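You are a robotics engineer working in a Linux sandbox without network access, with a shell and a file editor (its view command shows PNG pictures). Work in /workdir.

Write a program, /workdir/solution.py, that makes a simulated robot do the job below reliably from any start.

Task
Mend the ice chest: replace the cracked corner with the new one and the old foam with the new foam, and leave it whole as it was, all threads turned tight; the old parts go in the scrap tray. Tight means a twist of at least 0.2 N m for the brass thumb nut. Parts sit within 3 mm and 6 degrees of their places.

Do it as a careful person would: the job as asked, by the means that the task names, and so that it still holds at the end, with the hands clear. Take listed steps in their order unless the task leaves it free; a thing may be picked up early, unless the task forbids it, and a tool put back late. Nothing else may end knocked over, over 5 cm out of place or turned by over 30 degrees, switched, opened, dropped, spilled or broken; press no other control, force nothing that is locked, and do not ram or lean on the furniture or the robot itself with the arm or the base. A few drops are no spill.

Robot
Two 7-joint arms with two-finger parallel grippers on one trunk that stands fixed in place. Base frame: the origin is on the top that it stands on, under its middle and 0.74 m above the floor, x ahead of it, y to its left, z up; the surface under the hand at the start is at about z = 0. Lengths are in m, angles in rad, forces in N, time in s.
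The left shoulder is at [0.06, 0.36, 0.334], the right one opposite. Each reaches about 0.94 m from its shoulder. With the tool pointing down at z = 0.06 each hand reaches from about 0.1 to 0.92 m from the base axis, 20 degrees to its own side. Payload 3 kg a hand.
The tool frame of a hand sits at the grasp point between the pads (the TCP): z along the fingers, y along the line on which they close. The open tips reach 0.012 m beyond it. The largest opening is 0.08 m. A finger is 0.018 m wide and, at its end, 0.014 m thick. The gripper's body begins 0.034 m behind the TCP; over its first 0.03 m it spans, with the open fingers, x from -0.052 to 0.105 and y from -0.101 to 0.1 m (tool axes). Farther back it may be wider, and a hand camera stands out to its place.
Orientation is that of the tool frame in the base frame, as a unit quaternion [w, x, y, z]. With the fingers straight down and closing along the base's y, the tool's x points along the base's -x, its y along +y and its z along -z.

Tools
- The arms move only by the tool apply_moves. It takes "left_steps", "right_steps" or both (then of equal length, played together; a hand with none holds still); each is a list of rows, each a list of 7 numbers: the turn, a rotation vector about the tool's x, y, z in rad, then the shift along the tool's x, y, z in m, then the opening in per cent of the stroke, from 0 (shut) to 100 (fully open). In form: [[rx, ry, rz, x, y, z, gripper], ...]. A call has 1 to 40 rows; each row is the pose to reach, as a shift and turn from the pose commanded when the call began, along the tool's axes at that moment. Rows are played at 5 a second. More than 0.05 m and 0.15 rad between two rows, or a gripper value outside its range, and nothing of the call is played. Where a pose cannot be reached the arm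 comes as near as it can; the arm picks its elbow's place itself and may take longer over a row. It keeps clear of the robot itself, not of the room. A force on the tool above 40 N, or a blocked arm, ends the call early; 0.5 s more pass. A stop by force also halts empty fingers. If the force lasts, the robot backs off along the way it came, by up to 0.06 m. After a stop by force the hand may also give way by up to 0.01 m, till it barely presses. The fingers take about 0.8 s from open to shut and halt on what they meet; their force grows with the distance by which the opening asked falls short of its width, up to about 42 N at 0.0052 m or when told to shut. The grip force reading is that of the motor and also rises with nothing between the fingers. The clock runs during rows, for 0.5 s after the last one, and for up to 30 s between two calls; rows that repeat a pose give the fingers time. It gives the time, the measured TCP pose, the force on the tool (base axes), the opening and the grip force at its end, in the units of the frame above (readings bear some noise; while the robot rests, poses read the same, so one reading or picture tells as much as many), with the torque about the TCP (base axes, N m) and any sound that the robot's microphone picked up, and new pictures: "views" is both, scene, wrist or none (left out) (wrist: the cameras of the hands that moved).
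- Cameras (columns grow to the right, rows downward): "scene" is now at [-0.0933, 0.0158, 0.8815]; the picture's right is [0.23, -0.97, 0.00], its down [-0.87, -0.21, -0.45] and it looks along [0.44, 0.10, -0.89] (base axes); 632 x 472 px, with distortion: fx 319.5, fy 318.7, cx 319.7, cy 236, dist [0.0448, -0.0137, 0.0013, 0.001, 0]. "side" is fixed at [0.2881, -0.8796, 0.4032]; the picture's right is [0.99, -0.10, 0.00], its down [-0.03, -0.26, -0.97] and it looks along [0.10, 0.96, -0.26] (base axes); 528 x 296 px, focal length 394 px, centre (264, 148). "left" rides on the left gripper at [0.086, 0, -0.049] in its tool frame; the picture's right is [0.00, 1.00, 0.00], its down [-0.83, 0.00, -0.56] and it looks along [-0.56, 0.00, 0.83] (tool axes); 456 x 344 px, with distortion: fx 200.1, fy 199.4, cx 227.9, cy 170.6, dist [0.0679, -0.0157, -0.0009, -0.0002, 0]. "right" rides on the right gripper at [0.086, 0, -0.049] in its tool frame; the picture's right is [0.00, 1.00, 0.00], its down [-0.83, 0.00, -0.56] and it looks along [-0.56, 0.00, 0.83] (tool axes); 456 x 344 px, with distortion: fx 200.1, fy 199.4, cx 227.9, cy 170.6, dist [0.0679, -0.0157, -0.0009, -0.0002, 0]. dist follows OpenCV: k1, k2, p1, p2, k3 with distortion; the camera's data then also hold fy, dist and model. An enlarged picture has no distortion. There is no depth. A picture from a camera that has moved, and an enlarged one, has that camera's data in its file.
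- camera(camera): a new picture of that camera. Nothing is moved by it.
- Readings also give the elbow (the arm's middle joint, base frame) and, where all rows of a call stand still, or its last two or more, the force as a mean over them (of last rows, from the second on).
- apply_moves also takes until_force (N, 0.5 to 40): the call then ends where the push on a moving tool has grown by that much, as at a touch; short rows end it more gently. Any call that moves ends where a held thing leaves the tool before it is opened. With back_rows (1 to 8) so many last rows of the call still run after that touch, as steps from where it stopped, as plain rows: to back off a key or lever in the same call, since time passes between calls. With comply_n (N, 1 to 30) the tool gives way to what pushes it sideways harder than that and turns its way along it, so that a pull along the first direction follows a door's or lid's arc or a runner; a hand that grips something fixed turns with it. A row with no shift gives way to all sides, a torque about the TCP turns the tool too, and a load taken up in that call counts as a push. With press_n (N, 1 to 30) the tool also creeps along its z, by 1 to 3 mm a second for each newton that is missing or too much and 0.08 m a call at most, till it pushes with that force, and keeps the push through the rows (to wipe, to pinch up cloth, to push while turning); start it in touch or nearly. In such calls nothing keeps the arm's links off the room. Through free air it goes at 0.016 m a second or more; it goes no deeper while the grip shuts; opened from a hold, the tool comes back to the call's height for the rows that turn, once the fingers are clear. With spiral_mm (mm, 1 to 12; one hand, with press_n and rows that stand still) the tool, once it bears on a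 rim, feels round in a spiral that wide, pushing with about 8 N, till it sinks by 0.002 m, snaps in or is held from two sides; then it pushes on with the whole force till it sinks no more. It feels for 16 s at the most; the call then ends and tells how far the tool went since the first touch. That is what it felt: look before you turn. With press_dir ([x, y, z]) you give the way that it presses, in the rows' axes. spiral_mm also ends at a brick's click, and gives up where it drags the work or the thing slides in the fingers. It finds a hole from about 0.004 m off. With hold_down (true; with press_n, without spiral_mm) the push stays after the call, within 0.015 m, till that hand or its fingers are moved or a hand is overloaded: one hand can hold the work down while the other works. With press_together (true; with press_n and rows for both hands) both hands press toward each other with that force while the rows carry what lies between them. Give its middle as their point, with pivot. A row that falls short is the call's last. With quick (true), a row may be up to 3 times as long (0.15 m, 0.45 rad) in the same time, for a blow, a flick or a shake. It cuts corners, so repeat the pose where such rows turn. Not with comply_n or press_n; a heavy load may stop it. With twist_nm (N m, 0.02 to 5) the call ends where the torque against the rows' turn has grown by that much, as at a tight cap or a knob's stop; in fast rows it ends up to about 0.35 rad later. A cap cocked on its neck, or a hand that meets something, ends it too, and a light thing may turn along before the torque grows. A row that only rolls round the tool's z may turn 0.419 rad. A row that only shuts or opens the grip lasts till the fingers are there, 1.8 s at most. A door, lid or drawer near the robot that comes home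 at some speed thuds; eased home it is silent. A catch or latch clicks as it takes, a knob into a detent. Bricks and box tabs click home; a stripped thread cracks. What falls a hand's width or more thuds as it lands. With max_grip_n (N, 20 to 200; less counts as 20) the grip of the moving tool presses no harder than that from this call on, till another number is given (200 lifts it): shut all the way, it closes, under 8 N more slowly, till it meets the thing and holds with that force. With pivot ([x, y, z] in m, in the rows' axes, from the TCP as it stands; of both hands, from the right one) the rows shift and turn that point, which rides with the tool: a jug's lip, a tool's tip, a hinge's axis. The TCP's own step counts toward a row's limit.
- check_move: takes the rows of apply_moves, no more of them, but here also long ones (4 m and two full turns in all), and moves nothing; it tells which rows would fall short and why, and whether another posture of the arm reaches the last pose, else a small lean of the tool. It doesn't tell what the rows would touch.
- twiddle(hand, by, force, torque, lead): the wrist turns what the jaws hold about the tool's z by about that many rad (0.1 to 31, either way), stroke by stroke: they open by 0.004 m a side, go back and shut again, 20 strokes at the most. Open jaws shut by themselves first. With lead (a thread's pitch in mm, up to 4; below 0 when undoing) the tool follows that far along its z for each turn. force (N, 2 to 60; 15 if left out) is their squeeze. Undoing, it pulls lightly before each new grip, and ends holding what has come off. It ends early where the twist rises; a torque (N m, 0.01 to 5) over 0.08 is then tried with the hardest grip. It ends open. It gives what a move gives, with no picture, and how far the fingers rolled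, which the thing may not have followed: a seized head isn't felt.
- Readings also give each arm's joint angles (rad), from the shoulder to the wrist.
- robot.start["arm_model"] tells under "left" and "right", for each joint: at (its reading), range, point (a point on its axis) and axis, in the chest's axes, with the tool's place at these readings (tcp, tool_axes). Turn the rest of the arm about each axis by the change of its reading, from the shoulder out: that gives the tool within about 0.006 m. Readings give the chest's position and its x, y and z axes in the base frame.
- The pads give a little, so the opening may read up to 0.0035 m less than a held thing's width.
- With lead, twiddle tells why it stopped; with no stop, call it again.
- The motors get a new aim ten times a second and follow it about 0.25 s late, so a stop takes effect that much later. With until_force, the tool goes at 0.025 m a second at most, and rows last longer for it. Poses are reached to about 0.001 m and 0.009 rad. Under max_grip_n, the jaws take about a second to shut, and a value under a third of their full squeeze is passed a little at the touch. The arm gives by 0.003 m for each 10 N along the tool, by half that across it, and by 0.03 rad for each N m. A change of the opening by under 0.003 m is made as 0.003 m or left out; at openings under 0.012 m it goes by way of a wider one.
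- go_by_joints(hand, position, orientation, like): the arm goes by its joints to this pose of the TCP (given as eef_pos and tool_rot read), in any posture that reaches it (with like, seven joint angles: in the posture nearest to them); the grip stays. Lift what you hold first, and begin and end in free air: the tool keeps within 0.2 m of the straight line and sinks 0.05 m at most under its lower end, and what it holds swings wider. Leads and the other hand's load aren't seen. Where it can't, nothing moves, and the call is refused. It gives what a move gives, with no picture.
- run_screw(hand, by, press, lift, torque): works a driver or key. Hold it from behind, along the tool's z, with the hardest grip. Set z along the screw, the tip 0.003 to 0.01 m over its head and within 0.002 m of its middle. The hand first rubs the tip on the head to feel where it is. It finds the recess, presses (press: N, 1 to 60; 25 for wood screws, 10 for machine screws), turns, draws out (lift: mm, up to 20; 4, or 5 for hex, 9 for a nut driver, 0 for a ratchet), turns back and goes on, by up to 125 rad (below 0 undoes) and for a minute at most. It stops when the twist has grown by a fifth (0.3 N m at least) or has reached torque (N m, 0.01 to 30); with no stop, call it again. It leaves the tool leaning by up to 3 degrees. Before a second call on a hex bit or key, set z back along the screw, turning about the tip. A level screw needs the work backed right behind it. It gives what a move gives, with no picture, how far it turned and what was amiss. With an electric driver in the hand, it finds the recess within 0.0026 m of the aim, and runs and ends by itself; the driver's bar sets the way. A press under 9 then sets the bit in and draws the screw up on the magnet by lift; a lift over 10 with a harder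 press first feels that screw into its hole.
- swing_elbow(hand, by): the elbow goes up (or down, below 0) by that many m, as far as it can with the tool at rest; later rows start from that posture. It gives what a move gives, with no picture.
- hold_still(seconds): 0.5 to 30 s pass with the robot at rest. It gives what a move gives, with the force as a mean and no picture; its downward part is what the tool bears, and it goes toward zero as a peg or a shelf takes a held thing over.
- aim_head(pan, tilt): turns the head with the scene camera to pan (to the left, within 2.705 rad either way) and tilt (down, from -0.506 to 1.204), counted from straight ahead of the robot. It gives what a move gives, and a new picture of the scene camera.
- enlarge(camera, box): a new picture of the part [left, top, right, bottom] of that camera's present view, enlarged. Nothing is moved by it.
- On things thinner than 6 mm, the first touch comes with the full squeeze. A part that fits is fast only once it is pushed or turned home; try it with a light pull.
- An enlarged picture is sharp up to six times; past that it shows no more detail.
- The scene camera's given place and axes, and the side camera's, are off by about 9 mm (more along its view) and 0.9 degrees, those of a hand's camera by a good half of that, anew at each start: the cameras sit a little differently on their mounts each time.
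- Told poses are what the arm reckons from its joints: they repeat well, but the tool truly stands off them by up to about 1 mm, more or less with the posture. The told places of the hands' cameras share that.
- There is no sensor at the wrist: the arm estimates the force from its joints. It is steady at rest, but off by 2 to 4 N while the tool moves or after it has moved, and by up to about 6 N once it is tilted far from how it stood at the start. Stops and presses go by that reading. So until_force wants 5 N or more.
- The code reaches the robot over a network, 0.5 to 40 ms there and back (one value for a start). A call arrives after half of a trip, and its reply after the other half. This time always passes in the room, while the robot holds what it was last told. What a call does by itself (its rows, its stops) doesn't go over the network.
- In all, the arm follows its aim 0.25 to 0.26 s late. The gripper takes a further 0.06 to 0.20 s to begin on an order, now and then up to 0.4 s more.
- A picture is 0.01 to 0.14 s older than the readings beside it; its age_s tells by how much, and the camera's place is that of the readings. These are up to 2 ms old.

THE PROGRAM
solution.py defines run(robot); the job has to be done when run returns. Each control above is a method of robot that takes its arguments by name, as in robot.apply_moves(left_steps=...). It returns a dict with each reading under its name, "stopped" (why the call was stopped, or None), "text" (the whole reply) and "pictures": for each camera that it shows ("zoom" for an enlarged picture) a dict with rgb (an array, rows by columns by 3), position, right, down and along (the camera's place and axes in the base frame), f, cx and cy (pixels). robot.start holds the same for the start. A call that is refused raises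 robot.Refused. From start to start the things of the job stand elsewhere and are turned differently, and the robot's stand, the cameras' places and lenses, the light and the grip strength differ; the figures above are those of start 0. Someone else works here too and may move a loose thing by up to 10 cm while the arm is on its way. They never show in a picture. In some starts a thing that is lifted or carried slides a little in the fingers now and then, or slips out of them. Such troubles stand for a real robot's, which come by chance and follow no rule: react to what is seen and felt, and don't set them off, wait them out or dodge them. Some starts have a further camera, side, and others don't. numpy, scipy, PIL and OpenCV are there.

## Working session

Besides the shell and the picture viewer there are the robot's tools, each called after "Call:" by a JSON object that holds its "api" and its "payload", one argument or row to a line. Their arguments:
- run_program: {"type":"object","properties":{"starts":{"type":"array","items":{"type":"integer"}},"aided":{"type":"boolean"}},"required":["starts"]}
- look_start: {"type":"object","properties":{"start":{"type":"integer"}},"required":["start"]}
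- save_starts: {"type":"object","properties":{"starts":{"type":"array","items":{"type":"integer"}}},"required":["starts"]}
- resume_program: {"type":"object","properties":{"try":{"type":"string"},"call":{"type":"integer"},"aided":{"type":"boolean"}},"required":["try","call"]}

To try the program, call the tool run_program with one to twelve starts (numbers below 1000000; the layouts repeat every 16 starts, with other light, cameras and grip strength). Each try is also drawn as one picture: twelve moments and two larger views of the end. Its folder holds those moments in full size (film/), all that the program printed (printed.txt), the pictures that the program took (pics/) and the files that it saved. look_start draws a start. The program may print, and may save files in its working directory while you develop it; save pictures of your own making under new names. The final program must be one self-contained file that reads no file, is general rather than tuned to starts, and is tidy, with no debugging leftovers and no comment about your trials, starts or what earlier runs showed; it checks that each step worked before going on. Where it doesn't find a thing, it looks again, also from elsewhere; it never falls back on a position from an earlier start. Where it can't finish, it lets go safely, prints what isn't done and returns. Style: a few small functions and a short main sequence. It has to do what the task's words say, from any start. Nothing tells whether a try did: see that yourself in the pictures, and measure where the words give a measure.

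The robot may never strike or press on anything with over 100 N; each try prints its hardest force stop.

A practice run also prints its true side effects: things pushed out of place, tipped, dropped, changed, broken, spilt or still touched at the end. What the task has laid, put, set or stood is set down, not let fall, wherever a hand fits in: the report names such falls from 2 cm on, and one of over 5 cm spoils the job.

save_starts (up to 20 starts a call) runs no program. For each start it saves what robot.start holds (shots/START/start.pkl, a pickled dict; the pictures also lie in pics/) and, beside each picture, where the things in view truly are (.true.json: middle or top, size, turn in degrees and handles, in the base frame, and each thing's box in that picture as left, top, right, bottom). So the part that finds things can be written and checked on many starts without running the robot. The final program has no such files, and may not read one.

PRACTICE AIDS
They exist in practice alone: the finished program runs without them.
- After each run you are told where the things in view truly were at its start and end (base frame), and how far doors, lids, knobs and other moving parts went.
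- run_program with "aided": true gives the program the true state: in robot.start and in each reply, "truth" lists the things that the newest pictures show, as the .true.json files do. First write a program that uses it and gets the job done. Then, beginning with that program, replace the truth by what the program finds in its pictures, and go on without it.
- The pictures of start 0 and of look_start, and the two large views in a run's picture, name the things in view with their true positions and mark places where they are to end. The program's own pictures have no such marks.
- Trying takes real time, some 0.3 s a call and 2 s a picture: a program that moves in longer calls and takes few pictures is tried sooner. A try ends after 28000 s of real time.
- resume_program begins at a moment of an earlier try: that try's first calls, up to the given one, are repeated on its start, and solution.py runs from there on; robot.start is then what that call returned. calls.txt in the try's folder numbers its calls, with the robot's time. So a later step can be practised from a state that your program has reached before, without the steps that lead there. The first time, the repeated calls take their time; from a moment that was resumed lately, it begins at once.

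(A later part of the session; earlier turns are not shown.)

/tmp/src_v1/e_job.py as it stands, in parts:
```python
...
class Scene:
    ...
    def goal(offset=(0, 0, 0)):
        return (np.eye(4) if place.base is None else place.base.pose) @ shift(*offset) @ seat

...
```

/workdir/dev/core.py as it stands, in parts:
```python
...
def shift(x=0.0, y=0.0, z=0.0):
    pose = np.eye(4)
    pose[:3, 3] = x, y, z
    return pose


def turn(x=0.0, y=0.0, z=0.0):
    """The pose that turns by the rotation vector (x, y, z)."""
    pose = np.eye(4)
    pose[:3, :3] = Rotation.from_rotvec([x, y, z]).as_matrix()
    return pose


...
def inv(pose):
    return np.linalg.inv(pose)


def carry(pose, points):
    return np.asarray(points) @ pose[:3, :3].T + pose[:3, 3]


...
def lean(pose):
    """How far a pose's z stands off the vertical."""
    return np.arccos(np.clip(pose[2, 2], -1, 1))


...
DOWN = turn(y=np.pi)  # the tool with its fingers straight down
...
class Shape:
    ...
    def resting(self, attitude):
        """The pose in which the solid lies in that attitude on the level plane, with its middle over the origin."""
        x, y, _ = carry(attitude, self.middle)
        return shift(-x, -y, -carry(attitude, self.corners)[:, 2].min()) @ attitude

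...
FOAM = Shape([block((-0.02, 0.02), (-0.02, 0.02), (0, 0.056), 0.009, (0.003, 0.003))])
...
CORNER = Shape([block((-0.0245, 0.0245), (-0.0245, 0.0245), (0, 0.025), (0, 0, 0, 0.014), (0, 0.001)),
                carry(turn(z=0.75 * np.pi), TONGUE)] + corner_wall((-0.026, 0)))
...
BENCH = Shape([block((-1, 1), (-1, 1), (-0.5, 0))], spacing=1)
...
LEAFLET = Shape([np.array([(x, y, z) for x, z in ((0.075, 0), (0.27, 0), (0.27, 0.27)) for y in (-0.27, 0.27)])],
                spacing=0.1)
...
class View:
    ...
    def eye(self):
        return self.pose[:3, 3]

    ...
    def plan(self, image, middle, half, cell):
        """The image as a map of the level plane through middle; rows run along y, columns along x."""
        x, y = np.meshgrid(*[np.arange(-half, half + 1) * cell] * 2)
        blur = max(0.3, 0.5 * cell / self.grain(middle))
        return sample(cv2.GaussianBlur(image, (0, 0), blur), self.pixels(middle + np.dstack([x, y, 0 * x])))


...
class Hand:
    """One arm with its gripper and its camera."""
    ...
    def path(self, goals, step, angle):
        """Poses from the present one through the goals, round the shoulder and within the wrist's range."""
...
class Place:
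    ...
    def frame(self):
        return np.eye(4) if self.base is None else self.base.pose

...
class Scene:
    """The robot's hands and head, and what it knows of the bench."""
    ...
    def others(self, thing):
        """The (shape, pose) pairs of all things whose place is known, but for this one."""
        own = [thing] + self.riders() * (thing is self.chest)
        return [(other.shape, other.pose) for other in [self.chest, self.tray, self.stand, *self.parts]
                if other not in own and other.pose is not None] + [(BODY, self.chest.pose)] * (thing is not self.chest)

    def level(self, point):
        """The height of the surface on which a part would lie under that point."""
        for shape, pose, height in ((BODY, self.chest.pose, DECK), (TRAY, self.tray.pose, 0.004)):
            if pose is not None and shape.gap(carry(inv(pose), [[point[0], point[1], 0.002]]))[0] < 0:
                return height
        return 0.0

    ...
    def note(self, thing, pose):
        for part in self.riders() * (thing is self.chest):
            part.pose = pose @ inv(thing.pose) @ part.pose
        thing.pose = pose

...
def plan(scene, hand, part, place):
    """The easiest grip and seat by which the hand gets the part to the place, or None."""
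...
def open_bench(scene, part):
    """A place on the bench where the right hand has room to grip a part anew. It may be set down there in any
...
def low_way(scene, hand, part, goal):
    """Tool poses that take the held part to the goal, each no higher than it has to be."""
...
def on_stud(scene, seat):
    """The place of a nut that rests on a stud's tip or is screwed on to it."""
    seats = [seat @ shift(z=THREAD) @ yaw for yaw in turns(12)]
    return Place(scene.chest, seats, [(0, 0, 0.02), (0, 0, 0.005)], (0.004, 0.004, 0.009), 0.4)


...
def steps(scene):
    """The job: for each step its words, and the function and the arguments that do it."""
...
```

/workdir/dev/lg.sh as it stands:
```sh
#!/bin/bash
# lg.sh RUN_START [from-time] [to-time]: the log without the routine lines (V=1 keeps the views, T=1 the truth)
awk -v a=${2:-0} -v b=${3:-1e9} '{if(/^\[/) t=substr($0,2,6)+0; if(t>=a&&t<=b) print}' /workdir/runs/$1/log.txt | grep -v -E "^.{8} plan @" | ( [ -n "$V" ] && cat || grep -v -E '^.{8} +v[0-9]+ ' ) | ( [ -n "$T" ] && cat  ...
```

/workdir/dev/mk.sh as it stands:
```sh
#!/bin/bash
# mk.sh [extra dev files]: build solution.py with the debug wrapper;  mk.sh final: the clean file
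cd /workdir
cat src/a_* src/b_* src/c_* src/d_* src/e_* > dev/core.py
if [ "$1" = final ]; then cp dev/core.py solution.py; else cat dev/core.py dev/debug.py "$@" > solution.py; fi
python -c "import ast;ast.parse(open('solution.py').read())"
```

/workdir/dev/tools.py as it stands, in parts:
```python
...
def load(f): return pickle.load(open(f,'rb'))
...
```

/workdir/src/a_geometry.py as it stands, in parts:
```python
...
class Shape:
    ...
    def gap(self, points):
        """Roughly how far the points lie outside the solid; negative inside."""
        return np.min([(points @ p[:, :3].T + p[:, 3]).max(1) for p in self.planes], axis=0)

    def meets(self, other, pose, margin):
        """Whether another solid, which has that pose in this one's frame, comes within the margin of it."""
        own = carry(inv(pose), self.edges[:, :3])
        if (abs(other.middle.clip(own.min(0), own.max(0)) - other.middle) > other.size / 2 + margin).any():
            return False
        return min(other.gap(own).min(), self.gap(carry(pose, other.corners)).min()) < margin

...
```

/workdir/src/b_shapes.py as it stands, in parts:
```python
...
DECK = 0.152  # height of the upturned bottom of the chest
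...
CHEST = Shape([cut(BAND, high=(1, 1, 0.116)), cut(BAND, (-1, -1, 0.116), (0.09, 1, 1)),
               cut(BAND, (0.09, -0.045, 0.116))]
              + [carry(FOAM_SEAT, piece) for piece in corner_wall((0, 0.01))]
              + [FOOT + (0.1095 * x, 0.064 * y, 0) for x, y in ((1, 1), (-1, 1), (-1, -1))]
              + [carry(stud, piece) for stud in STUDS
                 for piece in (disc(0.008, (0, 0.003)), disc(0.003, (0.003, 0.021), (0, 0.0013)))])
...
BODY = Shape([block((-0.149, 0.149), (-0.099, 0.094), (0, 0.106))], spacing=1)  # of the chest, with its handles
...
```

```bash
cd /workdir && cat > dev/pl.py <<'EOF'
import sys; sys.path.insert(0,'/workdir/dev')
from tools import *
from core import *
import core
class Fake:
    Refused=KeyError
    def __init__(s,st): s.start=st
    def aim_head(s,**k): return s.start
Hand.reaches=lambda *a: True
Scene.bring_out=lambda s,h: h
def setup(L):
    st=load(f'/workdir/shots/{L}/start.pkl'); sc=Scene(Fake(st))
    tr=json.load(open(glob.glob(f'/workdir/shots/{L}/pics/*scene.true.json')[0])); d={t['name']:t for t in tr}
    T=lambda n: shift(*d[n]['centre'][:2])@turn(z=np.radians(d[n]['yaw']))
    sc.note(sc.chest,T('ice chest')@shift(y=0.0035)); sc.tray.pose=T('scrap tray'); sc.new_foam.pose=T('new foam')
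    sc.new_corner.pose=T('new corner')@sc.new_corner.rests[5 if d['new corner']['centre'][2]>0.03 else 1]
    sy=sc.new_corner.pose[1,3]-0.045 if d['new corner']['centre'][2]>0.03 else {0:-0.12,1:-0.235,4:-0.135,7:-0.2,8:-0.235,10:-0.105,12:-0.135,13:-0.235,14:-0.235,15:-0.24}[L]
    sc.stand.pose=shift(sc.new_corner.pose[0,3] if d['new corner']['centre'][2]>0.03 else 0.33,sy)@turn(z=-np.pi/2)
    sc.furniture=[(BENCH,np.eye(4)),(LEAFLET,shift(*sc.tray.pose[:2,3]))]; sc.right.roll=sc.left.roll=0
    return sc
def topple(part,goal):
    up=goal[2,:3]; rests=part.rests[1:5] if part.shape is CORNER else part.rests
    ups=[r[2,:3] for r in rests]
    if part.shape is FOAM: ups=[np.array(u,float) for u in ((0,0,1),(0,0,-1),(1,0,0),(-1,0,0),(0,1,0),(0,-1,0))]
    u=max(ups,key=lambda u:u@up-(0.15 if part.shape is FOAM and u[2] else 0)); w=goal[:3,:3]@u; ax=np.cross(w,[0,0,1]); a=np.arctan2(np.linalg.norm(ax),w[2])
    R=turn(*(ax/(np.linalg.norm(ax)+1e-9)*a))@goal; R[:3,3]=0; m=carry(goal,part.shape.middle)
    return shift(m[0],m[1])@part.shape.resting(R)
def mv(sc,part,place,low=False):
    o=f' |{part.name[-4:]}'
    for k in range(6):
        for h,stop in ((sc.right,place),(sc.right,open_bench(sc,part)),(sc.left,open_bench(sc,part))):
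            way=plan(sc,h,part,stop)
            if way: break
        else: return o+' FAIL'
        g,seat=way; goal=stop.frame@seat
        o+=f' {h.side[0].upper()}{np.degrees(lean(part.pose@g@DOWN)):.0f}/{np.degrees(lean(goal@g@DOWN)):.0f}'+('' if stop is place else f'>({goal[0,3]:.2f},{goal[1,3]:.2f},{np.degrees(lean(goal)):.0f})')
        if low:
            h.pose,h.width,h.load=part.pose@g,part.width,[(part.shape,inv(g))]; part.pose=None; t=time.time()
            w=low_way(sc,h,part,stop.frame@shift(*stop.entry[0])@seat@g); o+=f' top{max(p[2,3] for p in w):.2f},{time.time()-t:.0f}s'; h.load=[]
        part.pose=goal if stop is place else topple(part,goal)
        if stop is place: return o
    return o+' LOOP'
if __name__=='__main__':
  for L in map(int,sys.argv[1:]):
    sc=setup(L); o=f'{L:2d}'; t0=time.time()
    for w,f,part,place in steps(sc): o+=mv(sc,part,place if f is move else on_stud(sc,place),L<2)
    print(o,f'{time.time()-t0:.0f}s',flush=True)
EOF
(python dev/pl.py 0 2 4 6 8 10 12 14 > /tmp/p1.txt 2>&1 &  python dev/pl.py 1 3 5 7 9 11 13 15 > /tmp/p2.txt 2>&1; wait); cat /tmp/p1.txt /tmp/p2.txt | sed 's/ R0\/0//g'
```

```text
Traceback (most recent call last):
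  File "/workdir/dev/pl.py", line 45, in <module>
    sc=setup(L); o=f'{L:2d}'; t0=time.time()
  File "/workdir/dev/pl.py", line 13, in setup
    tr=json.load(open(glob.glob(f'/workdir/shots/{L}/pics/*scene.true.json')[0])); d={t['name']:t for t in tr}
                                                                                      ~^^^^^^^^
TypeError: string indices must be integers, not 'str'
Traceback (most recent call last):
  File "/workdir/dev/pl.py", line 45, in <module>
    sc=setup(L); o=f'{L:2d}'; t0=time.time()
  File "/workdir/dev/pl.py", line 13, in setup
    tr=json.load(open(glob.glob(f'/workdir/shots/{L}/pics/*scene.true.json')[0])); d={t['name']:t for t in tr}
                                                                                      ~^^^^^^^^
TypeError: string indices must be integers, not 'str'
```

```bash
cd /workdir && sed -i "s/d={t\['name'\]:t for t in tr}/d={t['name']:t for t in tr['things']}/" dev/pl.py; export OMP_NUM_THREADS=1 OPENBLAS_NUM_THREADS=1; (python dev/pl.py 0 2 4 6 8 10 12 14 > /tmp/p1.txt 2>&1 &  python dev/pl.py 1 3 5 7 9 11 13 15 > /tmp/p2.txt 2>&1; wait); cat /tmp/p1.txt /tmp/p2.txt | sed 's/ R0\/0//g'
```

```text
 0 | nut top0.21,0s | nut top0.21,0s | bar top0.21,0s |rner top0.24,0s |foam top0.22,0s |foam R15/15 top0.22,0s |rner R22/0 top0.23,0s | bar top0.21,0s | nut top0.21,0s | nut top0.21,0s 2s
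 2 | nut | nut | bar |rner |foam |foam |rner | bar | nut | nut 1s
 4 | nut | nut | bar |rner |foam |foam R15/15 |rner R15/15 | bar | nut | nut 1s
 6 | nut | nut | bar |rner |foam |foam R15/15 |rner | bar | nut | nut 1s
 8 | nut | nut | bar |rner |foam |foam |rner R33/45 | bar | nut | nut 1s
10 | nut | nut | bar |rner |foam |foam |rner R22/0 | bar | nut | nut 1s
12 | nut | nut | bar |rner |foam |foam |rner R22/0 | bar | nut | nut 1s
14 | nut | nut | bar |rner |foam |foam |rner R22/0 | bar | nut | nut 1s
 1 | nut top0.21,0s | nut top0.21,0s | bar top0.21,0s |rner top0.24,0s |foam top0.22,0s |foam top0.24,0s |rner L22/0>(0.44,-0.03,0) top0.12,0s R22/0 top0.24,1s | bar top0.21,0s | nut top0.21,0s | nut top0.21,0s 3s
 3 | nut | nut | bar |rner |foam |foam R15/15 |rner | bar | nut | nut 1s
 5 | nut | nut | bar |rner |foam |foam |rner | bar | nut | nut 1s
 7 | nut | nut | bar |rner |foam |foam L30/30>(0.31,-0.04,0) |rner R22/0 | bar | nut | nut 1s
 9 | nut | nut | bar |rner |foam |foam |rner | bar | nut | nut 1s
11 | nut | nut | bar |rner |foam |foam |rner | bar | nut | nut 1s
13 | nut | nut | bar |rner |foam |foam R15/15 |rner R34/15 | bar | nut | nut 1s
15 | nut | nut | bar |rner |foam |foam L15/15>(0.39,0.08,0) |rner R22/0 | bar | nut | nut 1s
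```

```bash
cd /workdir && cat > dev/drops.py <<'EOF'
from pl import *
rng=np.random.default_rng(int(sys.argv[1])); res=[]
for n in range(int(sys.argv[2])):
    L=int(rng.integers(16)); sc=setup(L); st=steps(sc); k=[0,3,4,5,6,5,6,7][n%8]
    for w,f,part,place in st[:k]: part.pose=place.frame@place.seats[-1 if w.endswith(('second nut off','old foam')) and 0 else 0]
    if k>1: sc.nuts[1].pose=sc.chest.pose@shift(0.005,0.03,DECK)
    if k>4: sc.old_foam.pose=sc.tray.pose@shift(0.05,0,0.004)
    w,f,part,place=st[k]; a=part.pose[:2,3]; b=(place.frame@place.seats[0])[:2,3]
    while True:
        xy=a+(b-a)*rng.random()+rng.normal(0,0.07,2); rests=part.rests[1:5] if part.shape is CORNER else part.rests
        r=int(rng.integers(len(rests))); lv=sc.level(xy); pose=shift(*xy,lv)@turn(z=rng.random()*6.3)@rests[r]
        if xy[0]>0.06 and not any(part.shape.meets(s,inv(shift(z=.001)@pose)@p,0) for s,p in sc.others(part)+sc.furniture) and (lv<0.1 or CHEST.gap(carry(inv(sc.chest.pose),[[*xy,.14]]))[0]<-0.011): break
    part.pose=pose; t=time.time(); gap=BODY.gap(carry(inv(sc.chest.pose),[[*xy,.05]]))[0]
    print(f'L{L} step{k} rest{r} ({xy[0]:.2f},{xy[1]:.2f},{lv:.3f}) gap {gap:.3f}',mv(sc,part,place),f'{time.time()-t:.0f}s',flush=True)
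EOF
cd dev; OMP_NUM_THREADS=1 OPENBLAS_NUM_THREADS=1 nohup python drops.py 1 120 > /tmp/drops1.txt 2>&1 &
sleep 1; cd /workdir; dev/mk.sh
```

```text
(no output)
```

Call:
{"api": "run_program", "payload": {
  "starts": [160,162,167,168,173,161],
  "aided": true
}}

```text
start 160: the program ran to its end; ended at 576 s after 216 calls; force stops 0; side effects: none; picture: runs/011_start160/film.png
truly, at the start (base frame, m): ice chest middle [0.406, 0.22, 0.089], turned -95.0 degrees; new corner middle [0.127, -0.001, 0.016], turned -6.0 degrees; new foam middle [0.22, 0.151, 0.028], turned -117.0 degrees; clamp bar middle [0.373, 0.148, 0.16], turned -50.0 degrees; brass thumb nut middle [0.344, 0.182, 0.17], turned -95.0 degrees; brass thumb nut middle [0.401, 0.114, 0.17], turned -95.0 degrees; cracked corner middle [0.35, 0.128, 0.152], turned -95.0 degrees; corner scrap top [0.45, -0.116, 0.004], turned -86.0 degrees; chest leaflet middle [0.642, -0.175, 0.133], turned -88.0 degrees; scrap tray middle [0.45, -0.116, 0.015], turned -86.0 degrees
truly, at the end (base frame, m): ice chest middle [0.408, 0.221, 0.089], turned -94.0 degrees; new corner middle [0.127, -0.001, 0.016], turned -6.0 degrees; new foam middle [0.22, 0.151, 0.028], turned -117.0 degrees; clamp bar middle [0.376, 0.148, 0.16], turned -49.0 degrees; brass thumb nut middle [0.383, 0.218, 0.158], turned -81.0 degrees; brass thumb nut middle [0.364, 0.048, 0.006], turned 88.0 degrees; cracked corner middle [0.353, 0.128, 0.152], turned -94.0 degrees; corner scrap top [0.45, -0.116, 0.004], turned -86.0 degrees
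Stopped: no hand gets at the thumb nut. Not done: take the second nut off; take the bar off; scrap the cracked corner; scrap the old foam; fit the new foam; fit the new corner; put the bar back; tighten the first nut; tighten the second nut

start 162: the program ran to its end; ended at 984 s after 270 calls; force stops 0; side effects: none; picture: runs/011_start162/film.png
truly, at the start (base frame, m): ice chest middle [0.314, 0.116, 0.089], turned -29.0 degrees; new corner middle [0.343, -0.177, 0.039], turned -90.0 degrees; new foam middle [0.214, -0.098, 0.028], turned 112.0 degrees; clamp bar middle [0.367, 0.056, 0.16], turned 16.0 degrees; brass thumb nut middle [0.325, 0.044, 0.17], turned -29.0 degrees; brass thumb nut middle [0.41, 0.068, 0.17], turned -29.0 degrees; cracked corner middle [0.376, 0.027, 0.152], turned -29.0 degrees; corner scrap top [0.46, -0.22, 0.004], turned -90.0 degrees; chest leaflet middle [0.641, -0.24, 0.133], turned -92.0 degrees; scrap tray middle [0.46, -0.22, 0.015], turned -90.0 degrees
truly, at the end (base frame, m): ice chest middle [0.312, 0.108, 0.089], turned -31.0 degrees; new corner middle [0.37, 0.017, 0.152], turned -31.0 degrees; new foam middle [0.375, -0.002, 0.144], turned 59.0 degrees; clamp bar middle [0.364, 0.047, 0.159], turned 14.0 degrees; brass thumb nut middle [0.32, 0.036, 0.17], turned -48.0 degrees; brass thumb nut middle [0.406, 0.057, 0.17], turned 133.0 degrees; cracked corner middle [0.462, -0.169, 0.02], turned -138.0 degrees; old foam middle [0.46, -0.269, 0.032], turned -45.0 degrees; corner scrap top [0.46, -0.22, 0.004], turned -90.0 degrees

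start 167: the program ran to its end; ended at 258 s after 162 calls; force stops 2, the hardest at 44 N; side effects: none; picture: runs/011_start167/film.png
truly, at the start (base frame, m): ice chest middle [0.335, 0.203, 0.089], turned -105.0 degrees; new corner middle [0.119, -0.073, 0.016], turned 41.0 degrees; new foam middle [0.292, -0.02, 0.028], turned 92.0 degrees; clamp bar middle [0.29, 0.137, 0.16], turned -60.0 degrees; brass thumb nut middle [0.268, 0.175, 0.17], turned -105.0 degrees; brass thumb nut middle [0.312, 0.099, 0.17], turned -105.0 degrees; cracked corner middle [0.264, 0.122, 0.152], turned -105.0 degrees; corner scrap top [0.451, -0.193, 0.004], turned -92.0 degrees; chest leaflet middle [0.642, -0.152, 0.133], turned -89.0 degrees; scrap tray middle [0.451, -0.193, 0.015], turned -92.0 degrees
truly, at the end (base frame, m): ice chest middle [0.335, 0.203, 0.089], turned -105.0 degrees; new corner middle [0.119, -0.073, 0.016], turned 41.0 degrees; new foam middle [0.292, -0.02, 0.028], turned 92.0 degrees; clamp bar middle [0.29, 0.137, 0.16], turned -60.0 degrees; brass thumb nut middle [0.268, 0.175, 0.17], turned -105.0 degrees; brass thumb nut middle [0.312, 0.099, 0.17], turned -105.0 degrees; cracked corner middle [0.264, 0.122, 0.152], turned -105.0 degrees; corner scrap top [0.451, -0.193, 0.004], turned -92.0 degrees
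Stopped: the ice chest cannot be made out from near by. Not done: take the first nut off; take the second nut off; take the bar off; scrap the cracked corner; scrap the old foam; fit the new foam; fit the new corner; put the bar back; tighten the first nut; tighten the second nut

start 168: the program ran to its end; ended at 1018 s after 293 calls; force stops 0; side effects: none; picture: runs/011_start168/film.png
truly, at the start (base frame, m): ice chest middle [0.231, 0.145, 0.089], turned -99.0 degrees; new corner middle [0.187, -0.191, 0.016], turned 117.0 degrees; new foam middle [0.468, 0.027, 0.028], turned 149.0 degrees; clamp bar middle [0.193, 0.075, 0.16], turned -54.0 degrees; brass thumb nut middle [0.167, 0.111, 0.17], turned -99.0 degrees; brass thumb nut middle [0.218, 0.04, 0.17], turned -99.0 degrees; cracked corner middle [0.168, 0.057, 0.152], turned -99.0 degrees; corner scrap top [0.46, -0.22, 0.004], turned -90.0 degrees; chest leaflet middle [0.636, -0.19, 0.133], turned -90.0 degrees; scrap tray middle [0.46, -0.22, 0.015], turned -90.0 degrees
truly, at the end (base frame, m): ice chest middle [0.228, 0.142, 0.089], turned -99.0 degrees; new corner middle [0.165, 0.056, 0.152], turned -97.0 degrees; new foam middle [0.149, 0.044, 0.144], turned 171.0 degrees; clamp bar middle [0.191, 0.072, 0.159], turned -54.0 degrees; brass thumb nut middle [0.164, 0.108, 0.17], turned -119.0 degrees; brass thumb nut middle [0.216, 0.036, 0.17], turned -118.0 degrees; cracked corner middle [0.469, -0.168, 0.02], turned -134.0 degrees; old foam middle [0.459, -0.271, 0.032], turned -135.0 degrees; corner scrap top [0.46, -0.22, 0.004], turned -90.0 degrees

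start 173: the program ran to its end; ended at 1146 s after 346 calls; force stops 0; side effects: none; picture: runs/011_start173/film.png
truly, at the start (base frame, m): ice chest middle [0.346, 0.132, 0.089], turned -47.0 degrees; new corner middle [0.255, -0.241, 0.016], turned 178.0 degrees; new foam middle [0.135, -0.125, 0.028], turned 129.0 degrees; clamp bar middle [0.378, 0.059, 0.16], turned -2.0 degrees; brass thumb nut middle [0.334, 0.061, 0.17], turned -47.0 degrees; brass thumb nut middle [0.422, 0.058, 0.17], turned -47.0 degrees; cracked corner middle [0.377, 0.029, 0.152], turned -47.0 degrees; corner scrap top [0.444, -0.216, 0.004], turned -91.0 degrees; chest leaflet middle [0.642, -0.28, 0.133], turned -88.0 degrees; scrap tray middle [0.444, -0.216, 0.015], turned -91.0 degrees
truly, at the end (base frame, m): ice chest middle [0.344, 0.128, 0.089], turned -48.0 degrees; new corner middle [0.373, 0.024, 0.152], turned -48.0 degrees; new foam middle [0.372, 0.005, 0.144], turned 132.0 degrees; clamp bar middle [0.375, 0.054, 0.159], turned -3.0 degrees; brass thumb nut middle [0.33, 0.057, 0.17], turned 134.0 degrees; brass thumb nut middle [0.418, 0.052, 0.17], turned -59.0 degrees; cracked corner middle [0.458, -0.168, 0.02], turned -137.0 degrees; old foam middle [0.442, -0.266, 0.032], turned -136.0 degrees; corner scrap top [0.444, -0.216, 0.004], turned -91.0 degrees

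start 161: the program ran to its end; ended at 945 s after 301 calls; force stops 0; side effects: none; picture: runs/011_start161/film.png
truly, at the start (base frame, m): ice chest middle [0.218, 0.125, 0.089], turned -59.0 degrees; new corner middle [0.18, -0.26, 0.016], turned 101.0 degrees; new foam middle [0.42, 0.169, 0.028], turned 121.0 degrees; clamp bar middle [0.233, 0.047, 0.16], turned -14.0 degrees; brass thumb nut middle [0.191, 0.058, 0.17], turned -59.0 degrees; brass thumb nut middle [0.276, 0.036, 0.17], turned -59.0 degrees; cracked corner middle [0.226, 0.017, 0.152], turned -59.0 degrees; corner scrap top [0.443, -0.232, 0.004], turned -87.0 degrees; chest leaflet middle [0.637, -0.188, 0.133], turned -90.0 degrees; scrap tray middle [0.443, -0.232, 0.015], turned -87.0 degrees
truly, at the end (base frame, m): ice chest middle [0.218, 0.124, 0.089], turned -60.0 degrees; new corner middle [0.194, -0.231, 0.026], turned 22.0 degrees; new foam middle [0.221, -0.002, 0.144], turned 30.0 degrees; clamp bar middle [0.198, 0.164, 0.157], turned 30.0 degrees; brass thumb nut middle [0.198, 0.106, 0.158], turned 139.0 degrees; brass thumb nut middle [0.249, 0.136, 0.158], turned -63.0 degrees; cracked corner middle [0.45, -0.18, 0.02], turned -133.0 degrees; old foam middle [0.445, -0.282, 0.032], turned -132.0 degrees; corner scrap top [0.443, -0.232, 0.004], turned -87.0 degrees
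Stopped: no hand gets at the new corner. Not done: fit the new corner; put the bar back; tighten the first nut; tighten the second nut
```

```bash
cd /workdir; W=210 dev/lg.sh 011_start162 0 2000 | grep -v low_way | cut -c1-200
```

```text
[ 1.1] find !!!! ice chest None
[ 21.4] spot -> True ice chest head (290.7,116.3,0.0) y-28.6 l0.0 
[ 21.4] spot -> True scrap tray head (435.1,-221.0,0.0) y-89.5 l0.0 
[ 21.4] spot -> True stand head (306.9,-239.0,0.0) y-89.6 l0.0 
[ 21.4] spot -> True new foam head (189.7,-101.9,0.0) y111.8 l0.0 
[ 21.4] spot -> True new corner head (305.4,-192.8,39.0) y-89.1 l0.0 
[ 55.5] calibrate -> right True [-0.645 -4.4389 10.0422] [ 0.2606 0.1446 -0.4119] chest (316.0,119.0,0.0) y-29.1 l0.0 
[ 55.5] move ==== thumb nut from (324.7,44.3,164.0) y-29.1 l0.0 | chest: (43.9,-61.1,164.0) y-0.0 l0.0
[ 55.5] plan -> right src (324.7,44.3,178.5) y90.9 l0.0 roll -0.2 dst (305.8,90.3,166.5) y120.9 l0.0 seat (5.0,-30.0,152.0) y30.0 l0.0 
[ 140.1] #48 twiddle -31 None -15.9 7 [0.3237, 0.0396, 0.1816] [0.22, -0.06, -0.08] 0.0379
[ 214.8] #49 twiddle -31 None -15.708 6 [0.3233, 0.039, 0.1849] [0.13, -0.03, -0.07] 0.0379
[ 259.1] #50 twiddle -31 it has come off its thread and is still held -9.076 4 [0.3238, 0.0393, 0.1902] [0.19, -0.13, -0.36] 0.024
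[ 259.1] take -> True width 0.024 at (323.8,39.3,190.2) y-112.2 l0.7 
[ 265.1] grip_seen -> width 0.024 slid [-0.2 -0. 1.2] turn [-0.3 0.2 -0. ] 
[ 268.7] lower -> True off [ 0.2482 0.5581 -0.0172] 
[ 270.9] put -> True (305.3,86.4,152.0) y0.2 l0.0 | chest: (4.8,-29.7,152.0) y30.0 l0.0 
[ 270.9] move ==== thumb nut from (408.5,62.7,164.0) y-29.8 l0.0 | chest: (106.1,1.1,164.0) y-0.0 l0.0
[ 270.9] plan -> right src (408.5,62.7,178.5) y90.2 l0.0 roll -0.1 dst (335.2,138.0,166.5) y120.2 l0.0 seat (5.0,30.0,152.0) y30.0 l0.0 
[ 350.0] #66 twiddle -31 None -15.9 7 [0.4077, 0.0607, 0.1811] [0.03, -0.09, -0.16] 0.0379
[ 423.8] #67 twiddle -31 None -15.708 6 [0.4075, 0.059, 0.184] [0.15, 0.16, -0.17] 0.0379
[ 454.2] #68 twiddle -31 it has come off its thread and is still held -6.283 3 [0.4075, 0.0589, 0.1896] [0.2, 0.06, -0.2] 0.024
[ 454.2] take -> True width 0.024 at (407.5,58.9,189.6) y-79.1 l0.1 
[ 461.3] grip_seen -> width 0.024 slid [0.1 0. 0.1] turn [-0. -0.5 0. ] 
[ 464.6] lower -> True off [-0.0505 -0.1022 -0.008 ] 
[ 466.8] put -> True (334.4,135.9,152.0) y-0.3 l0.0 | chest: (4.4,30.0,152.0) y30.2 l0.0 
[ 466.8] move ==== clamp bar from (364.8,48.4,155.0) y14.5 l0.0 | chest: (75.0,-30.0,155.0) y45.0 l0.0
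[ 466.8] plan -> right src (391.9,55.4,168.5) y14.5 l0.0 roll -1.4 dst (290.9,159.3,165.5) y59.5 l0.0 seat (-45.0,0.0,152.0) y90.0 l0.0 
[ 475.8] take -> True width 0.0151 at (392.6,55.6,169.0) y14.3 l0.2 
[ 478.8] grip_seen -> width 0.0151 slid [ 0.7 -0. 1.4] turn [-0. -2. -0.] 
[ 482.0] lower -> True off [-0.2931 -0.2494 0.3569] 
[ 484.3] put -> True (276.0,135.6,152.0) y59.9 l0.0 | chest: (-46.0,0.6,152.0) y90.2 l0.0 
[ 484.3] move ==== cracked corner from (377.9,-0.3,152.0) y-30.2 l0.0 | chest: (110.5,-65.5,152.0) y-0.0 l0.0
[ 484.3] plan -> right src (377.9,-0.3,171.0) y149.8 l0.0 roll 1.0 dst (440.4,-168.5,49.0) y45.5 l0.0 seat (-50.0,-19.7,30.0) y-45.0 l0.0 
[ 493.6] take -> True width 0.0492 at (376.6,0.1,171.3) y149.1 l0.2 
[ 499.0] grip_seen -> width 0.049 slid [1.8 0.2 0.1] turn [-0.2 0.4 -0.5] 
[ 502.8] #103 apply_moves STOP row 10: FORCE [0.4413, -0.1714, 0.0493] [0.8, -0.3, 0.0]
[ 502.8] lower -> True off [ 0.4876 -0.0441 0.3713] 
[ 505.0] find !!!! cracked corner [ 0.4598 -0.1721 0.0295]
[ 505.0] spot -> True cracked corner right (444.3,-167.8,28.2) y-140.1 l21.6 
[ 505.0] put -> False (444.3,-167.8,28.2) y-140.1 l21.6 
[ 505.0] move ==== old foam from (377.9,-0.3,116.0) y-30.2 l0.0 | chest: (110.5,-65.5,116.0) y-0.0 l0.0
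[ 505.0] plan -> right src (377.9,-0.3,165.2) y59.8 l0.0 roll -0.6 dst (459.8,-272.1,53.2) y45.0 l0.0 seat (50.0,0.0,4.0) y45.0 l0.0 
[ 515.7] take -> True width 0.0334 at (376.8,0.5,165.6) y59.2 l0.3 
[ 521.1] grip_seen -> width 0.0338 slid [-0.3 -0. 3.3] turn [-0. -1.1 0. ] 
[ 524.8] lower -> True off [-0.2417 0.1622 0.4657] 
[ 526.8] put -> True (459.5,-269.0,4.0) y-45.3 l0.0 
[ 526.8] move ==== new foam from (215.0,-99.2,0.0) y111.8 l0.0
[ 526.8] plan -> right src (215.0,-99.2,49.2) y111.8 l0.0 roll 0.1 dst (377.9,-0.3,165.2) y59.8 l0.0 seat (110.5,-65.5,116.0) y90.0 l0.0 
[ 536.0] #129 apply_moves STOP row 1: the held thing left the tool [0.2126, -0.0978, 0.05] [0.7, 0.2, 0.8]
[ 536.0] take -> True width 0.0329 at (212.6,-97.8,50.0) y111.3 l0.4 
[ 540.7] grip_seen -> width 0.0329 slid [ 1.5 -0.1 0.6] turn [ 0.1 -0.5 -0. ] 
[ 546.3] lower -> True off [ 0.2209 -0.1232 -0.0222] 
[ 548.8] put -> True (376.6,-0.4,116.0) y58.4 l0.0 | chest: (110.1,-65.6,116.0) y89.1 l0.0 
[ 548.8] move ==== new corner from (330.7,-190.1,39.0) y-89.1 l0.0
[ 548.8] plan -> right src (330.7,-190.1,58.0) y90.9 l0.0 roll 0.2 dst (377.0,-0.5,171.0) y149.3 l0.0 seat (110.5,-65.5,152.0) y0.0 l0.0 
[ 556.7] take -> True width 0.049 at (329.6,-190.2,58.8) y90.3 l0.5 
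[ 561.4] grip_seen -> width 0.049 slid [1.1 0.1 0.7] turn [-0. 0.7 -0.1] 
[ 567.3] lower -> True off [ 0.0733 -0.0768 0.5547] 
[ 569.3] put -> True (376.2,0.0,152.0) y-30.6 l0.0 | chest: (109.0,-65.7,152.0) y-0.4 l0.0 
[ 569.3] move ==== clamp bar from (275.6,135.3,152.0) y60.0 l0.0 | chest: (-46.0,0.6,152.0) y90.2 l0.0
[ 569.3] plan -> right src (289.7,159.6,165.5) y60.0 l0.0 roll -0.9 dst (391.9,55.2,168.5) y14.8 l0.0 seat (75.0,-30.0,155.0) y45.0 l0.0 
[ 577.9] take -> True width 0.0151 at (290.0,160.3,165.5) y60.1 l0.1 
[ 580.7] grip_seen -> width 0.0151 slid [ 1. -0.1 0.2] turn [-0. 0. -0.1] 
[ 585.8] lower -> True off [ 0.0023 0.8314 -0.3045] 
[ 587.8] put -> True (365.9,49.0,155.0) y14.3 l0.0 | chest: (75.3,-29.0,155.0) y44.9 l0.0 
[ 587.8] move ==== thumb nut from (304.9,84.2,152.0) y-0.5 l0.0 | chest: (4.8,-29.7,152.0) y30.0 l0.0
[ 587.8] plan -> right src (304.9,84.2,166.5) y119.5 l0.0 roll 0.2 dst (322.6,37.3,184.5) y89.5 l0.0 seat (43.9,-61.1,170.0) y0.0 l0.0 
[ 596.8] take -> True width 0.024 at (305.2,83.9,166.5) y119.1 l0.3 
[ 599.0] grip_seen -> width 0.024 slid [-0.5 0. 0.2] turn [ 0.2 -0.4 0. ] 
[ 602.8] lower -> True off [-0.2972 -0.4631 0.0064] 
[ 604.8] put -> True (321.9,36.8,170.0) y-29.3 l0.0 | chest: (43.3,-61.4,170.0) y1.0 l0.0 
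[ 604.8] plan -> right src (321.9,36.8,184.5) y90.7 l0.0 roll -0.2 dst (322.6,36.8,184.5) y89.8 l0.0 seat (43.9,-61.1,170.0) y0.0 l0.0 
[ 671.8] #192 twiddle 31 None 17.977 7 [0.3213, 0.0357, 0.1797] [0.19, 0.13, -0.2] 0.0382
[ 674.3] move ==== thumb nut from (320.2,36.6,168.2) y-29.5 l1.1 | chest: (42.8,-61.4,168.2) y1.3 l1.1
[ 674.3] plan -> right src (320.4,36.7,182.7) y90.5 l1.1 roll -0.2 dst (321.3,36.3,184.5) y89.2 l0.0 seat (43.9,-61.1,170.0) y0.0 l0.0 
[ 749.0] #203 twiddle 31 None 17.977 7 [0.321, 0.0359, 0.179] [0.13, -0.02, -0.03] 0.0374
[ 751.0] move ==== thumb nut from (320.6,36.1,164.5) y-27.4 l1.1 | chest: (43.5,-61.5,164.5) y3.5 l1.1
[ 751.0] plan -> right src (320.9,36.1,179.0) y92.6 l1.1 roll -0.2 dst (321.2,36.1,184.5) y89.1 l0.0 seat (43.9,-61.1,170.0) y0.0 l0.0 
[ 776.4] #214 twiddle 31 the twist at the wrist rose to the torque asked for 1.518 3 [0.321, 0.0359, 0.1785] [0.08, -0.08, -0.09] 0.0374
[ 778.4] fasten -> ==== (320.2,36.0,164.0) y-23.1 l1.1 | chest: (43.3,-61.2,164.0) y7.6 l1.1 
[ 778.4] move ==== thumb nut from (333.4,134.3,152.0) y-0.5 l0.0 | chest: (4.4,30.0,152.0) y30.2 l0.0
[ 778.4] plan -> right src (333.4,134.3,166.5) y119.5 l0.0 roll 0.2 dst (406.1,57.5,184.5) y89.3 l0.0 seat (106.1,1.1,170.0) y0.0 l0.0 
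[ 787.7] take -> True width 0.024 at (334.2,134.9,167.1) y119.5 l0.3 
[ 790.1] grip_seen -> width 0.024 slid [0.6 0.1 0.7] turn [-0.1 -0.4 0. ] 
[ 793.9] lower -> True off [-0.0214 -0.084 -0.2678] 
[ 796.1] put -> True (405.6,58.0,170.0) y-30.9 l0.0 | chest: (105.5,1.0,170.0) y-0.1 l0.0 
[ 796.1] plan -> right src (405.6,58.0,184.5) y89.1 l0.0 roll -0.1 dst (406.1,57.8,184.5) y89.2 l0.0 seat (106.1,1.1,170.0) y0.0 l0.0 
[ 866.3] #239 twiddle 31 None 18.151 7 [0.4068, 0.0572, 0.1816] [0.04, -0.03, -0.1] 0.0379
[ 868.6] move ==== thumb nut from (406.3,58.0,167.1) y-27.1 l0.0 | chest: (106.1,0.9,167.1) y3.6 l0.0
[ 868.6] plan -> right src (406.3,58.0,181.6) y92.9 l0.0 roll -0.0 dst (406.4,58.2,184.5) y89.4 l0.0 seat (106.1,1.1,170.0) y0.0 l0.0 
[ 943.2] #250 twiddle 31 None 18.151 7 [0.4062, 0.0563, 0.1785] [0.21, 0.06, -0.17] 0.0374
[ 945.0] move ==== thumb nut from (406.0,56.8,164.0) y-27.2 l0.0 | chest: (106.1,0.8,164.0) y3.7 l0.0
[ 945.0] plan -> right src (406.0,56.8,178.5) y92.8 l0.0 roll -0.0 dst (406.1,57.1,184.5) y89.1 l0.0 seat (106.1,1.1,170.0) y0.0 l0.0 
[ 970.6] #261 twiddle 31 the twist at the wrist rose to the torque asked for 1.78 3 [0.4059, 0.0568, 0.1782] [0.22, -0.01, -0.08] 0.0377
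[ 972.6] fasten -> ==== (405.7,57.3,163.7) y-27.7 l0.0 | chest: (105.7,1.0,163.7) y3.0 l0.0 
[ 983.9] END
```

```bash
cd /workdir && echo == 167; V=1 W=230 dev/lg.sh 011_start167 15 110 | head -20; echo == 160;  W=200 dev/lg.sh 011_start160 440 2000 | grep -v low_way | head -30
```

```text
== 167
[ 20.4] v1 WHOLE cr 0.50 sh 0.50 len 1.091 tint 0.75 (333.1,204.4,0.0) y-104.7 l0.0
[ 20.4] v2 WHOLE cr 0.28 sh 0.28 len 0.657 tint 0.50 (-9.6,271.0,0.0) y90.1 l0.0
[ 20.4] v3 WHOLE cr 0.32 sh 0.32 len 0.711 tint 0.55 (-7.5,-402.0,0.0) y-89.9 l0.0
[ 20.4] v4 WHOLE cr 0.18 sh 0.18 len 0.392 tint 0.93 (234.3,641.9,0.0) y-133.0 l0.0
[ 20.4] v5 WHOLE cr 0.38 sh 0.38 len 0.871 tint 0.17 (298.2,-389.7,0.0) y-14.1 l0.0
[ 20.4] v5 WHOLE cr 0.40 sh 0.40 len 0.869 tint 0.46 (323.9,-413.6,0.0) y136.0 l0.0
[ 20.4] v6 WHOLE cr 0.44 sh 0.44 len 0.943 tint 0.60 (557.0,-231.0,0.0) y-88.8 l0.0
[ 20.4] spot -> False ice chest head (0.0,0.0,0.0) y0.0 l0.0 cpu13
[ 45.1] v7 WHOLE cr 0.44 sh 0.44 len 0.580 tint 0.20 (76.8,-305.3,0.0) y144.3 l0.0
[ 45.1] v8 WHOLE cr 0.63 sh 0.63 len 0.158 tint 0.70 (377.6,-434.4,0.0) y-179.7 l0.0
[ 45.1] spot -> True ice chest right (377.6,-434.4,0.0) y-179.7 l0.0 cpu4
[ 45.1] v9 TRAY cr 0.80 sh 0.80 len 1.726 tint 0.66 (443.9,-200.2,0.0) y-91.4 l0.0
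[ 45.1] spot -> True scrap tray head (443.9,-200.2,0.0) y88.6 l0.0 
[ 45.1] v10 STAND cr 0.70 sh 0.70 len 0.820 tint 0.73 (324.1,-190.8,0.0) y-89.9 l0.0
[ 45.1] spot -> True stand head (324.1,-190.8,0.0) y-89.9 l0.0 
[ 45.1] v11 FOAM cr 0.00 sh 0.00 len 0.000 tint 0.00 (266.8,-369.4,116.0) y-179.7 l0.0
[ 45.1] v12 FOAM cr 0.92 sh 0.92 len 0.224 tint 0.66 (284.4,-28.0,0.0) y92.4 l0.0
[ 45.1] v12 FOAM cr 0.94 sh 0.94 len 0.230 tint 0.66 (283.6,-27.8,1.9) y92.4 l0.4
[ 45.1] spot -> True new foam head (284.4,-28.0,0.0) y92.4 l0.0 
[ 45.1] v13 CORNER cr 0.03 sh 0.15 len 0.027 tint 0.85 (270.9,-370.7,152.0) y-176.1 l0.0
== 160
[ 460.0] #69 twiddle -31 it has come off its thread and is still held -9.425 4 [0.405, 0.1146, 0.1887] [-0.11, 0.19, -0.13] 0.024
[ 460.0] take -> True width 0.024 at (405.0,114.6,188.7) y-86.0 l0.3 
[ 466.9] grip_seen -> width 0.024 GONE 
[ 466.9] find !!!! thumb nut [0.4434 0.2163 0.191 ]
[ 466.9] spot -> False thumb nut right None cpu7
[ 477.6] spot -> False thumb nut right None cpu7
[ 486.1] spot -> False thumb nut right None cpu7
[ 495.3] spot -> False thumb nut right None cpu6
[ 509.1] spot -> False thumb nut right None cpu5
[ 526.9] spot -> True thumb nut head (379.7,210.3,161.7) y168.7 l3.4 
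[ 526.9] put -> None (379.7,210.3,161.7) y168.7 l3.4 | chest: (18.8,-32.7,161.7) y-95.7 l3.4 cpu35
[ 537.3] plan -> right src (380.3,209.7,176.2) y78.7 l3.4 roll -0.5 dst (443.4,217.8,166.5) y114.4 l0.0 seat (5.0,30.0,152.0) y-60.0 l0.0 
[ 540.7] find !!!! thumb nut [0.38 0.21 0.1677]
[ 540.7] spot -> False thumb nut right None 
[ 546.0] spot -> False thumb nut right None cpu5
[ 554.1] spot -> False thumb nut right None cpu6
[ 563.5] spot -> True thumb nut right (367.4,46.9,0.0) y-89.0 l0.0 
[ 563.5] take -> False width 0.0358 at (330.2,99.9,328.5) y35.8 l0.4 cpu15
[ 563.5] plan -> right none 
[ 563.5] plan -> right none 
[ 563.5] plan -> left none 
[ 575.8] END
```

```bash
cd /workdir && echo == 161;  W=200 dev/lg.sh 011_start161 560 2000 | grep -v low_way | awk '!/check/ || n++<6' | head -70
```

```text
== 161
[ 561.9] put -> True (444.4,-281.5,4.0) y-132.5 l0.0 
[ 561.9] move ==== new foam from (415.8,171.6,0.0) y121.7 l0.0
[ 561.9] plan -> right src (415.8,171.6,49.2) y-148.3 l0.0 roll 1.9 dst (219.8,-3.5,165.2) y120.1 l0.0 seat (110.5,-65.5,116.0) y90.0 l0.0 
[ 574.9] take -> True width 0.0329 at (418.7,168.3,49.8) y-148.9 l0.0 
[ 575.9] #130 apply_moves STOP row 2: the held thing left the tool [0.4192, 0.1682, 0.0876] [1.1, -1.3, -1.8]
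[ 575.9] grip_seen -> width 0.0329 slid [1.4 0.5 0.3] turn [-0.2 -0.8 0.1] 
[ 580.7] grip_seen -> width 0.0329 slid [-0.3 0.2 0.2] turn [-0.2 0.5 0.1] 
[ 586.5] lower -> True off [ 0.1169 0.1006 -0.57 ] 
[ 588.9] put -> True (219.6,-2.2,116.0) y30.8 l0.0 | chest: (109.3,-65.5,116.0) y90.7 l0.0 
[ 588.9] move ==== new corner from (192.9,-245.2,24.2) y99.9 l21.6
[ 588.9] plan -> right none 
[ 588.9] plan -> right src (185.5,-237.6,47.5) y91.7 l46.3 roll 0.0 dst (415.5,-74.2,54.5) y45.0 l45.0 seat (409.2,-80.4,30.4) y45.0 l15.0 
[ 598.5] take -> True width 0.0488 at (182.2,-238.1,47.3) y90.7 l46.4 
[ 600.4] #148 apply_moves STOP row 5: the held thing left the tool [0.2137, -0.2118, 0.1349] [1.1, 0.2, -0.4]
[ 600.4] grip_seen -> width 0.0192 GONE 
[ 600.4] find !!!! new corner [ 0.2137 -0.2118 0.1349]
[ 600.4] spot -> False new corner right None cpu28
[ 631.5] spot -> False new corner right None cpu19
[ 652.4] spot -> False new corner right None cpu19
[ 673.9] spot -> False new corner right None cpu18
[ 696.3] spot -> False new corner right None cpu22
[ 732.2] spot -> False new corner head None cpu23
[ 766.2] spot -> False new corner right None cpu15
[ 784.0] spot -> False new corner right None cpu15
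[ 803.1] spot -> False new corner right None cpu21
[ 827.3] spot -> False new corner right None cpu23
[ 853.0] spot -> False new corner right None cpu18
[ 877.3] spot -> False new corner right None cpu27
[ 911.3] spot -> True new corner right (323.0,133.1,176.5) y-50.5 l90.0 cpu24
[ 911.3] put -> None (323.0,133.1,176.5) y-50.5 l90.0 | chest: (44.2,91.8,176.5) y9.3 l90.0 cpu273
[ 911.3] plan -> right none 
[ 911.3] plan -> right none 
[ 911.3] plan -> left none 
[ 945.5] END
```

```bash
cd /workdir && wc -l /tmp/drops1.txt; grep -c FAIL /tmp/drops1.txt; grep -E 'FAIL|LOOP' /tmp/drops1.txt | cut -c1-150 | head -50
```

```text
120 /tmp/drops1.txt
50
L8 step3 rest3 (0.35,-0.09,0.000) gap 0.068  |rner FAIL 0s
L8 step6 rest3 (0.23,-0.08,0.000) gap 0.073  |rner FAIL 0s
L12 step7 rest0 (0.13,0.15,0.000) gap 0.010  | bar FAIL 0s
L4 step0 rest0 (0.13,0.15,0.000) gap 0.040  | nut FAIL 0s
L3 step3 rest1 (0.35,-0.07,0.000) gap 0.081  |rner FAIL 0s
L1 step4 rest1 (0.27,-0.09,0.000) gap 0.064  |foam FAIL 0s
L4 step5 rest0 (0.21,0.05,0.000) gap 0.051  |foam FAIL 0s
L6 step6 rest3 (0.32,-0.09,0.000) gap 0.091  |rner FAIL 0s
L1 step6 rest0 (0.17,-0.09,0.000) gap 0.055  |rner FAIL 0s
L2 step5 rest0 (0.32,-0.05,0.000) gap 0.044  |foam FAIL 0s
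L0 step5 rest0 (0.27,0.12,0.000) gap 0.027  |foam FAIL 0s
L5 step6 rest0 (0.27,-0.01,0.000) gap 0.052  |rner FAIL 0s
L2 step7 rest0 (0.37,0.22,0.000) gap 0.021  | bar FAIL 0s
L7 step5 rest1 (0.25,0.02,0.000) gap 0.048  |foam FAIL 0s
L1 step0 rest0 (0.34,-0.04,0.000) gap 0.056  | nut FAIL 0s
L13 step3 rest2 (0.47,-0.23,0.004) gap 0.201  |rner FAIL 0s
L2 step3 rest2 (0.45,-0.08,0.000) gap 0.063  |rner FAIL 0s
L10 step6 rest2 (0.19,0.09,0.000) gap 0.110  |rner FAIL 0s
L9 step6 rest3 (0.34,0.19,0.152) gap -0.050  |rner FAIL 0s
L13 step3 rest3 (0.48,-0.03,0.000) gap 0.063  |rner FAIL 0s
L5 step4 rest1 (0.20,0.02,0.000) gap 0.060  |foam FAIL 0s
L13 step6 rest2 (0.24,-0.10,0.000) gap 0.138  |rner FAIL 0s
L5 step5 rest1 (0.27,-0.01,0.000) gap 0.054  |foam FAIL 0s
L2 step3 rest3 (0.15,-0.19,0.000) gap 0.253  |rner R45/45>(0.46,-0.08,90) FAIL 1s
L4 step4 rest1 (0.49,-0.00,0.000) gap 0.143  |foam FAIL 0s
L10 step5 rest1 (0.45,0.16,0.000) gap 0.068  |foam R0/30>(0.21,0.06,60) R0/30>(0.21,0.06,60) R0/30>(0.21,0.06,60) R0/30>(0.21,0.06,60) R0/30>(0.21,0.0
L8 step5 rest0 (0.20,-0.08,0.000) gap 0.075  |foam FAIL 0s
L3 step7 rest0 (0.29,-0.07,0.000) gap 0.060  | bar FAIL 0s
L11 step3 rest3 (0.29,-0.05,0.000) gap 0.091  |rner FAIL 0s
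L13 step4 rest1 (0.32,-0.09,0.000) gap 0.074  |foam FAIL 0s
L4 step3 rest2 (0.26,-0.06,0.000) gap 0.155  |rner FAIL 0s
L2 step4 rest1 (0.46,-0.05,0.000) gap 0.059  |foam FAIL 0s
L2 step6 rest2 (0.51,-0.02,0.000) gap 0.083  |rner FAIL 0s
L15 step7 rest0 (0.31,0.06,0.000) gap 0.062  | bar FAIL 0s
L15 step3 rest3 (0.25,-0.09,0.000) gap 0.041  |rner FAIL 0s
L9 step5 rest1 (0.26,0.03,0.000) gap 0.029  |foam R45/45>(0.17,0.02,90) R30/45>(0.17,0.02,75) R30/45>(0.17,0.02,75) R30/45>(0.17,0.02,75) R30/45>(0.17
L14 step6 rest3 (0.06,0.06,0.000) gap 0.128  |rner FAIL 0s
L0 step0 rest0 (0.27,0.12,0.000) gap 0.036  | nut FAIL 0s
L0 step3 rest2 (0.19,0.07,0.000) gap 0.106  |rner FAIL 0s
L13 step6 rest1 (0.25,-0.11,0.000) gap 0.143  |rner FAIL 0s
L6 step6 rest1 (0.38,-0.02,0.000) gap 0.031  |rner FAIL 0s
L10 step3 rest3 (0.20,0.13,0.000) gap 0.065  |rner FAIL 0s
L7 step5 rest1 (0.42,0.02,0.000) gap 0.035  |foam FAIL 0s
L14 step6 rest1 (0.18,-0.04,0.000) gap 0.086  |rner FAIL 0s
L15 step6 rest3 (0.36,-0.05,0.000) gap 0.106  |rner FAIL 0s
L2 step7 rest0 (0.21,0.17,0.152) gap -0.030  | bar FAIL 0s
L4 step3 rest2 (0.35,0.04,0.000) gap 0.039  |rner FAIL 0s
L6 step6 rest3 (0.36,-0.10,0.000) gap 0.073  |rner FAIL 0s
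L5 step6 rest1 (0.31,-0.01,0.000) gap 0.038  |rner FAIL 0s
L3 step7 rest0 (0.12,0.18,0.000) gap 0.077  | bar FAIL 0s
```

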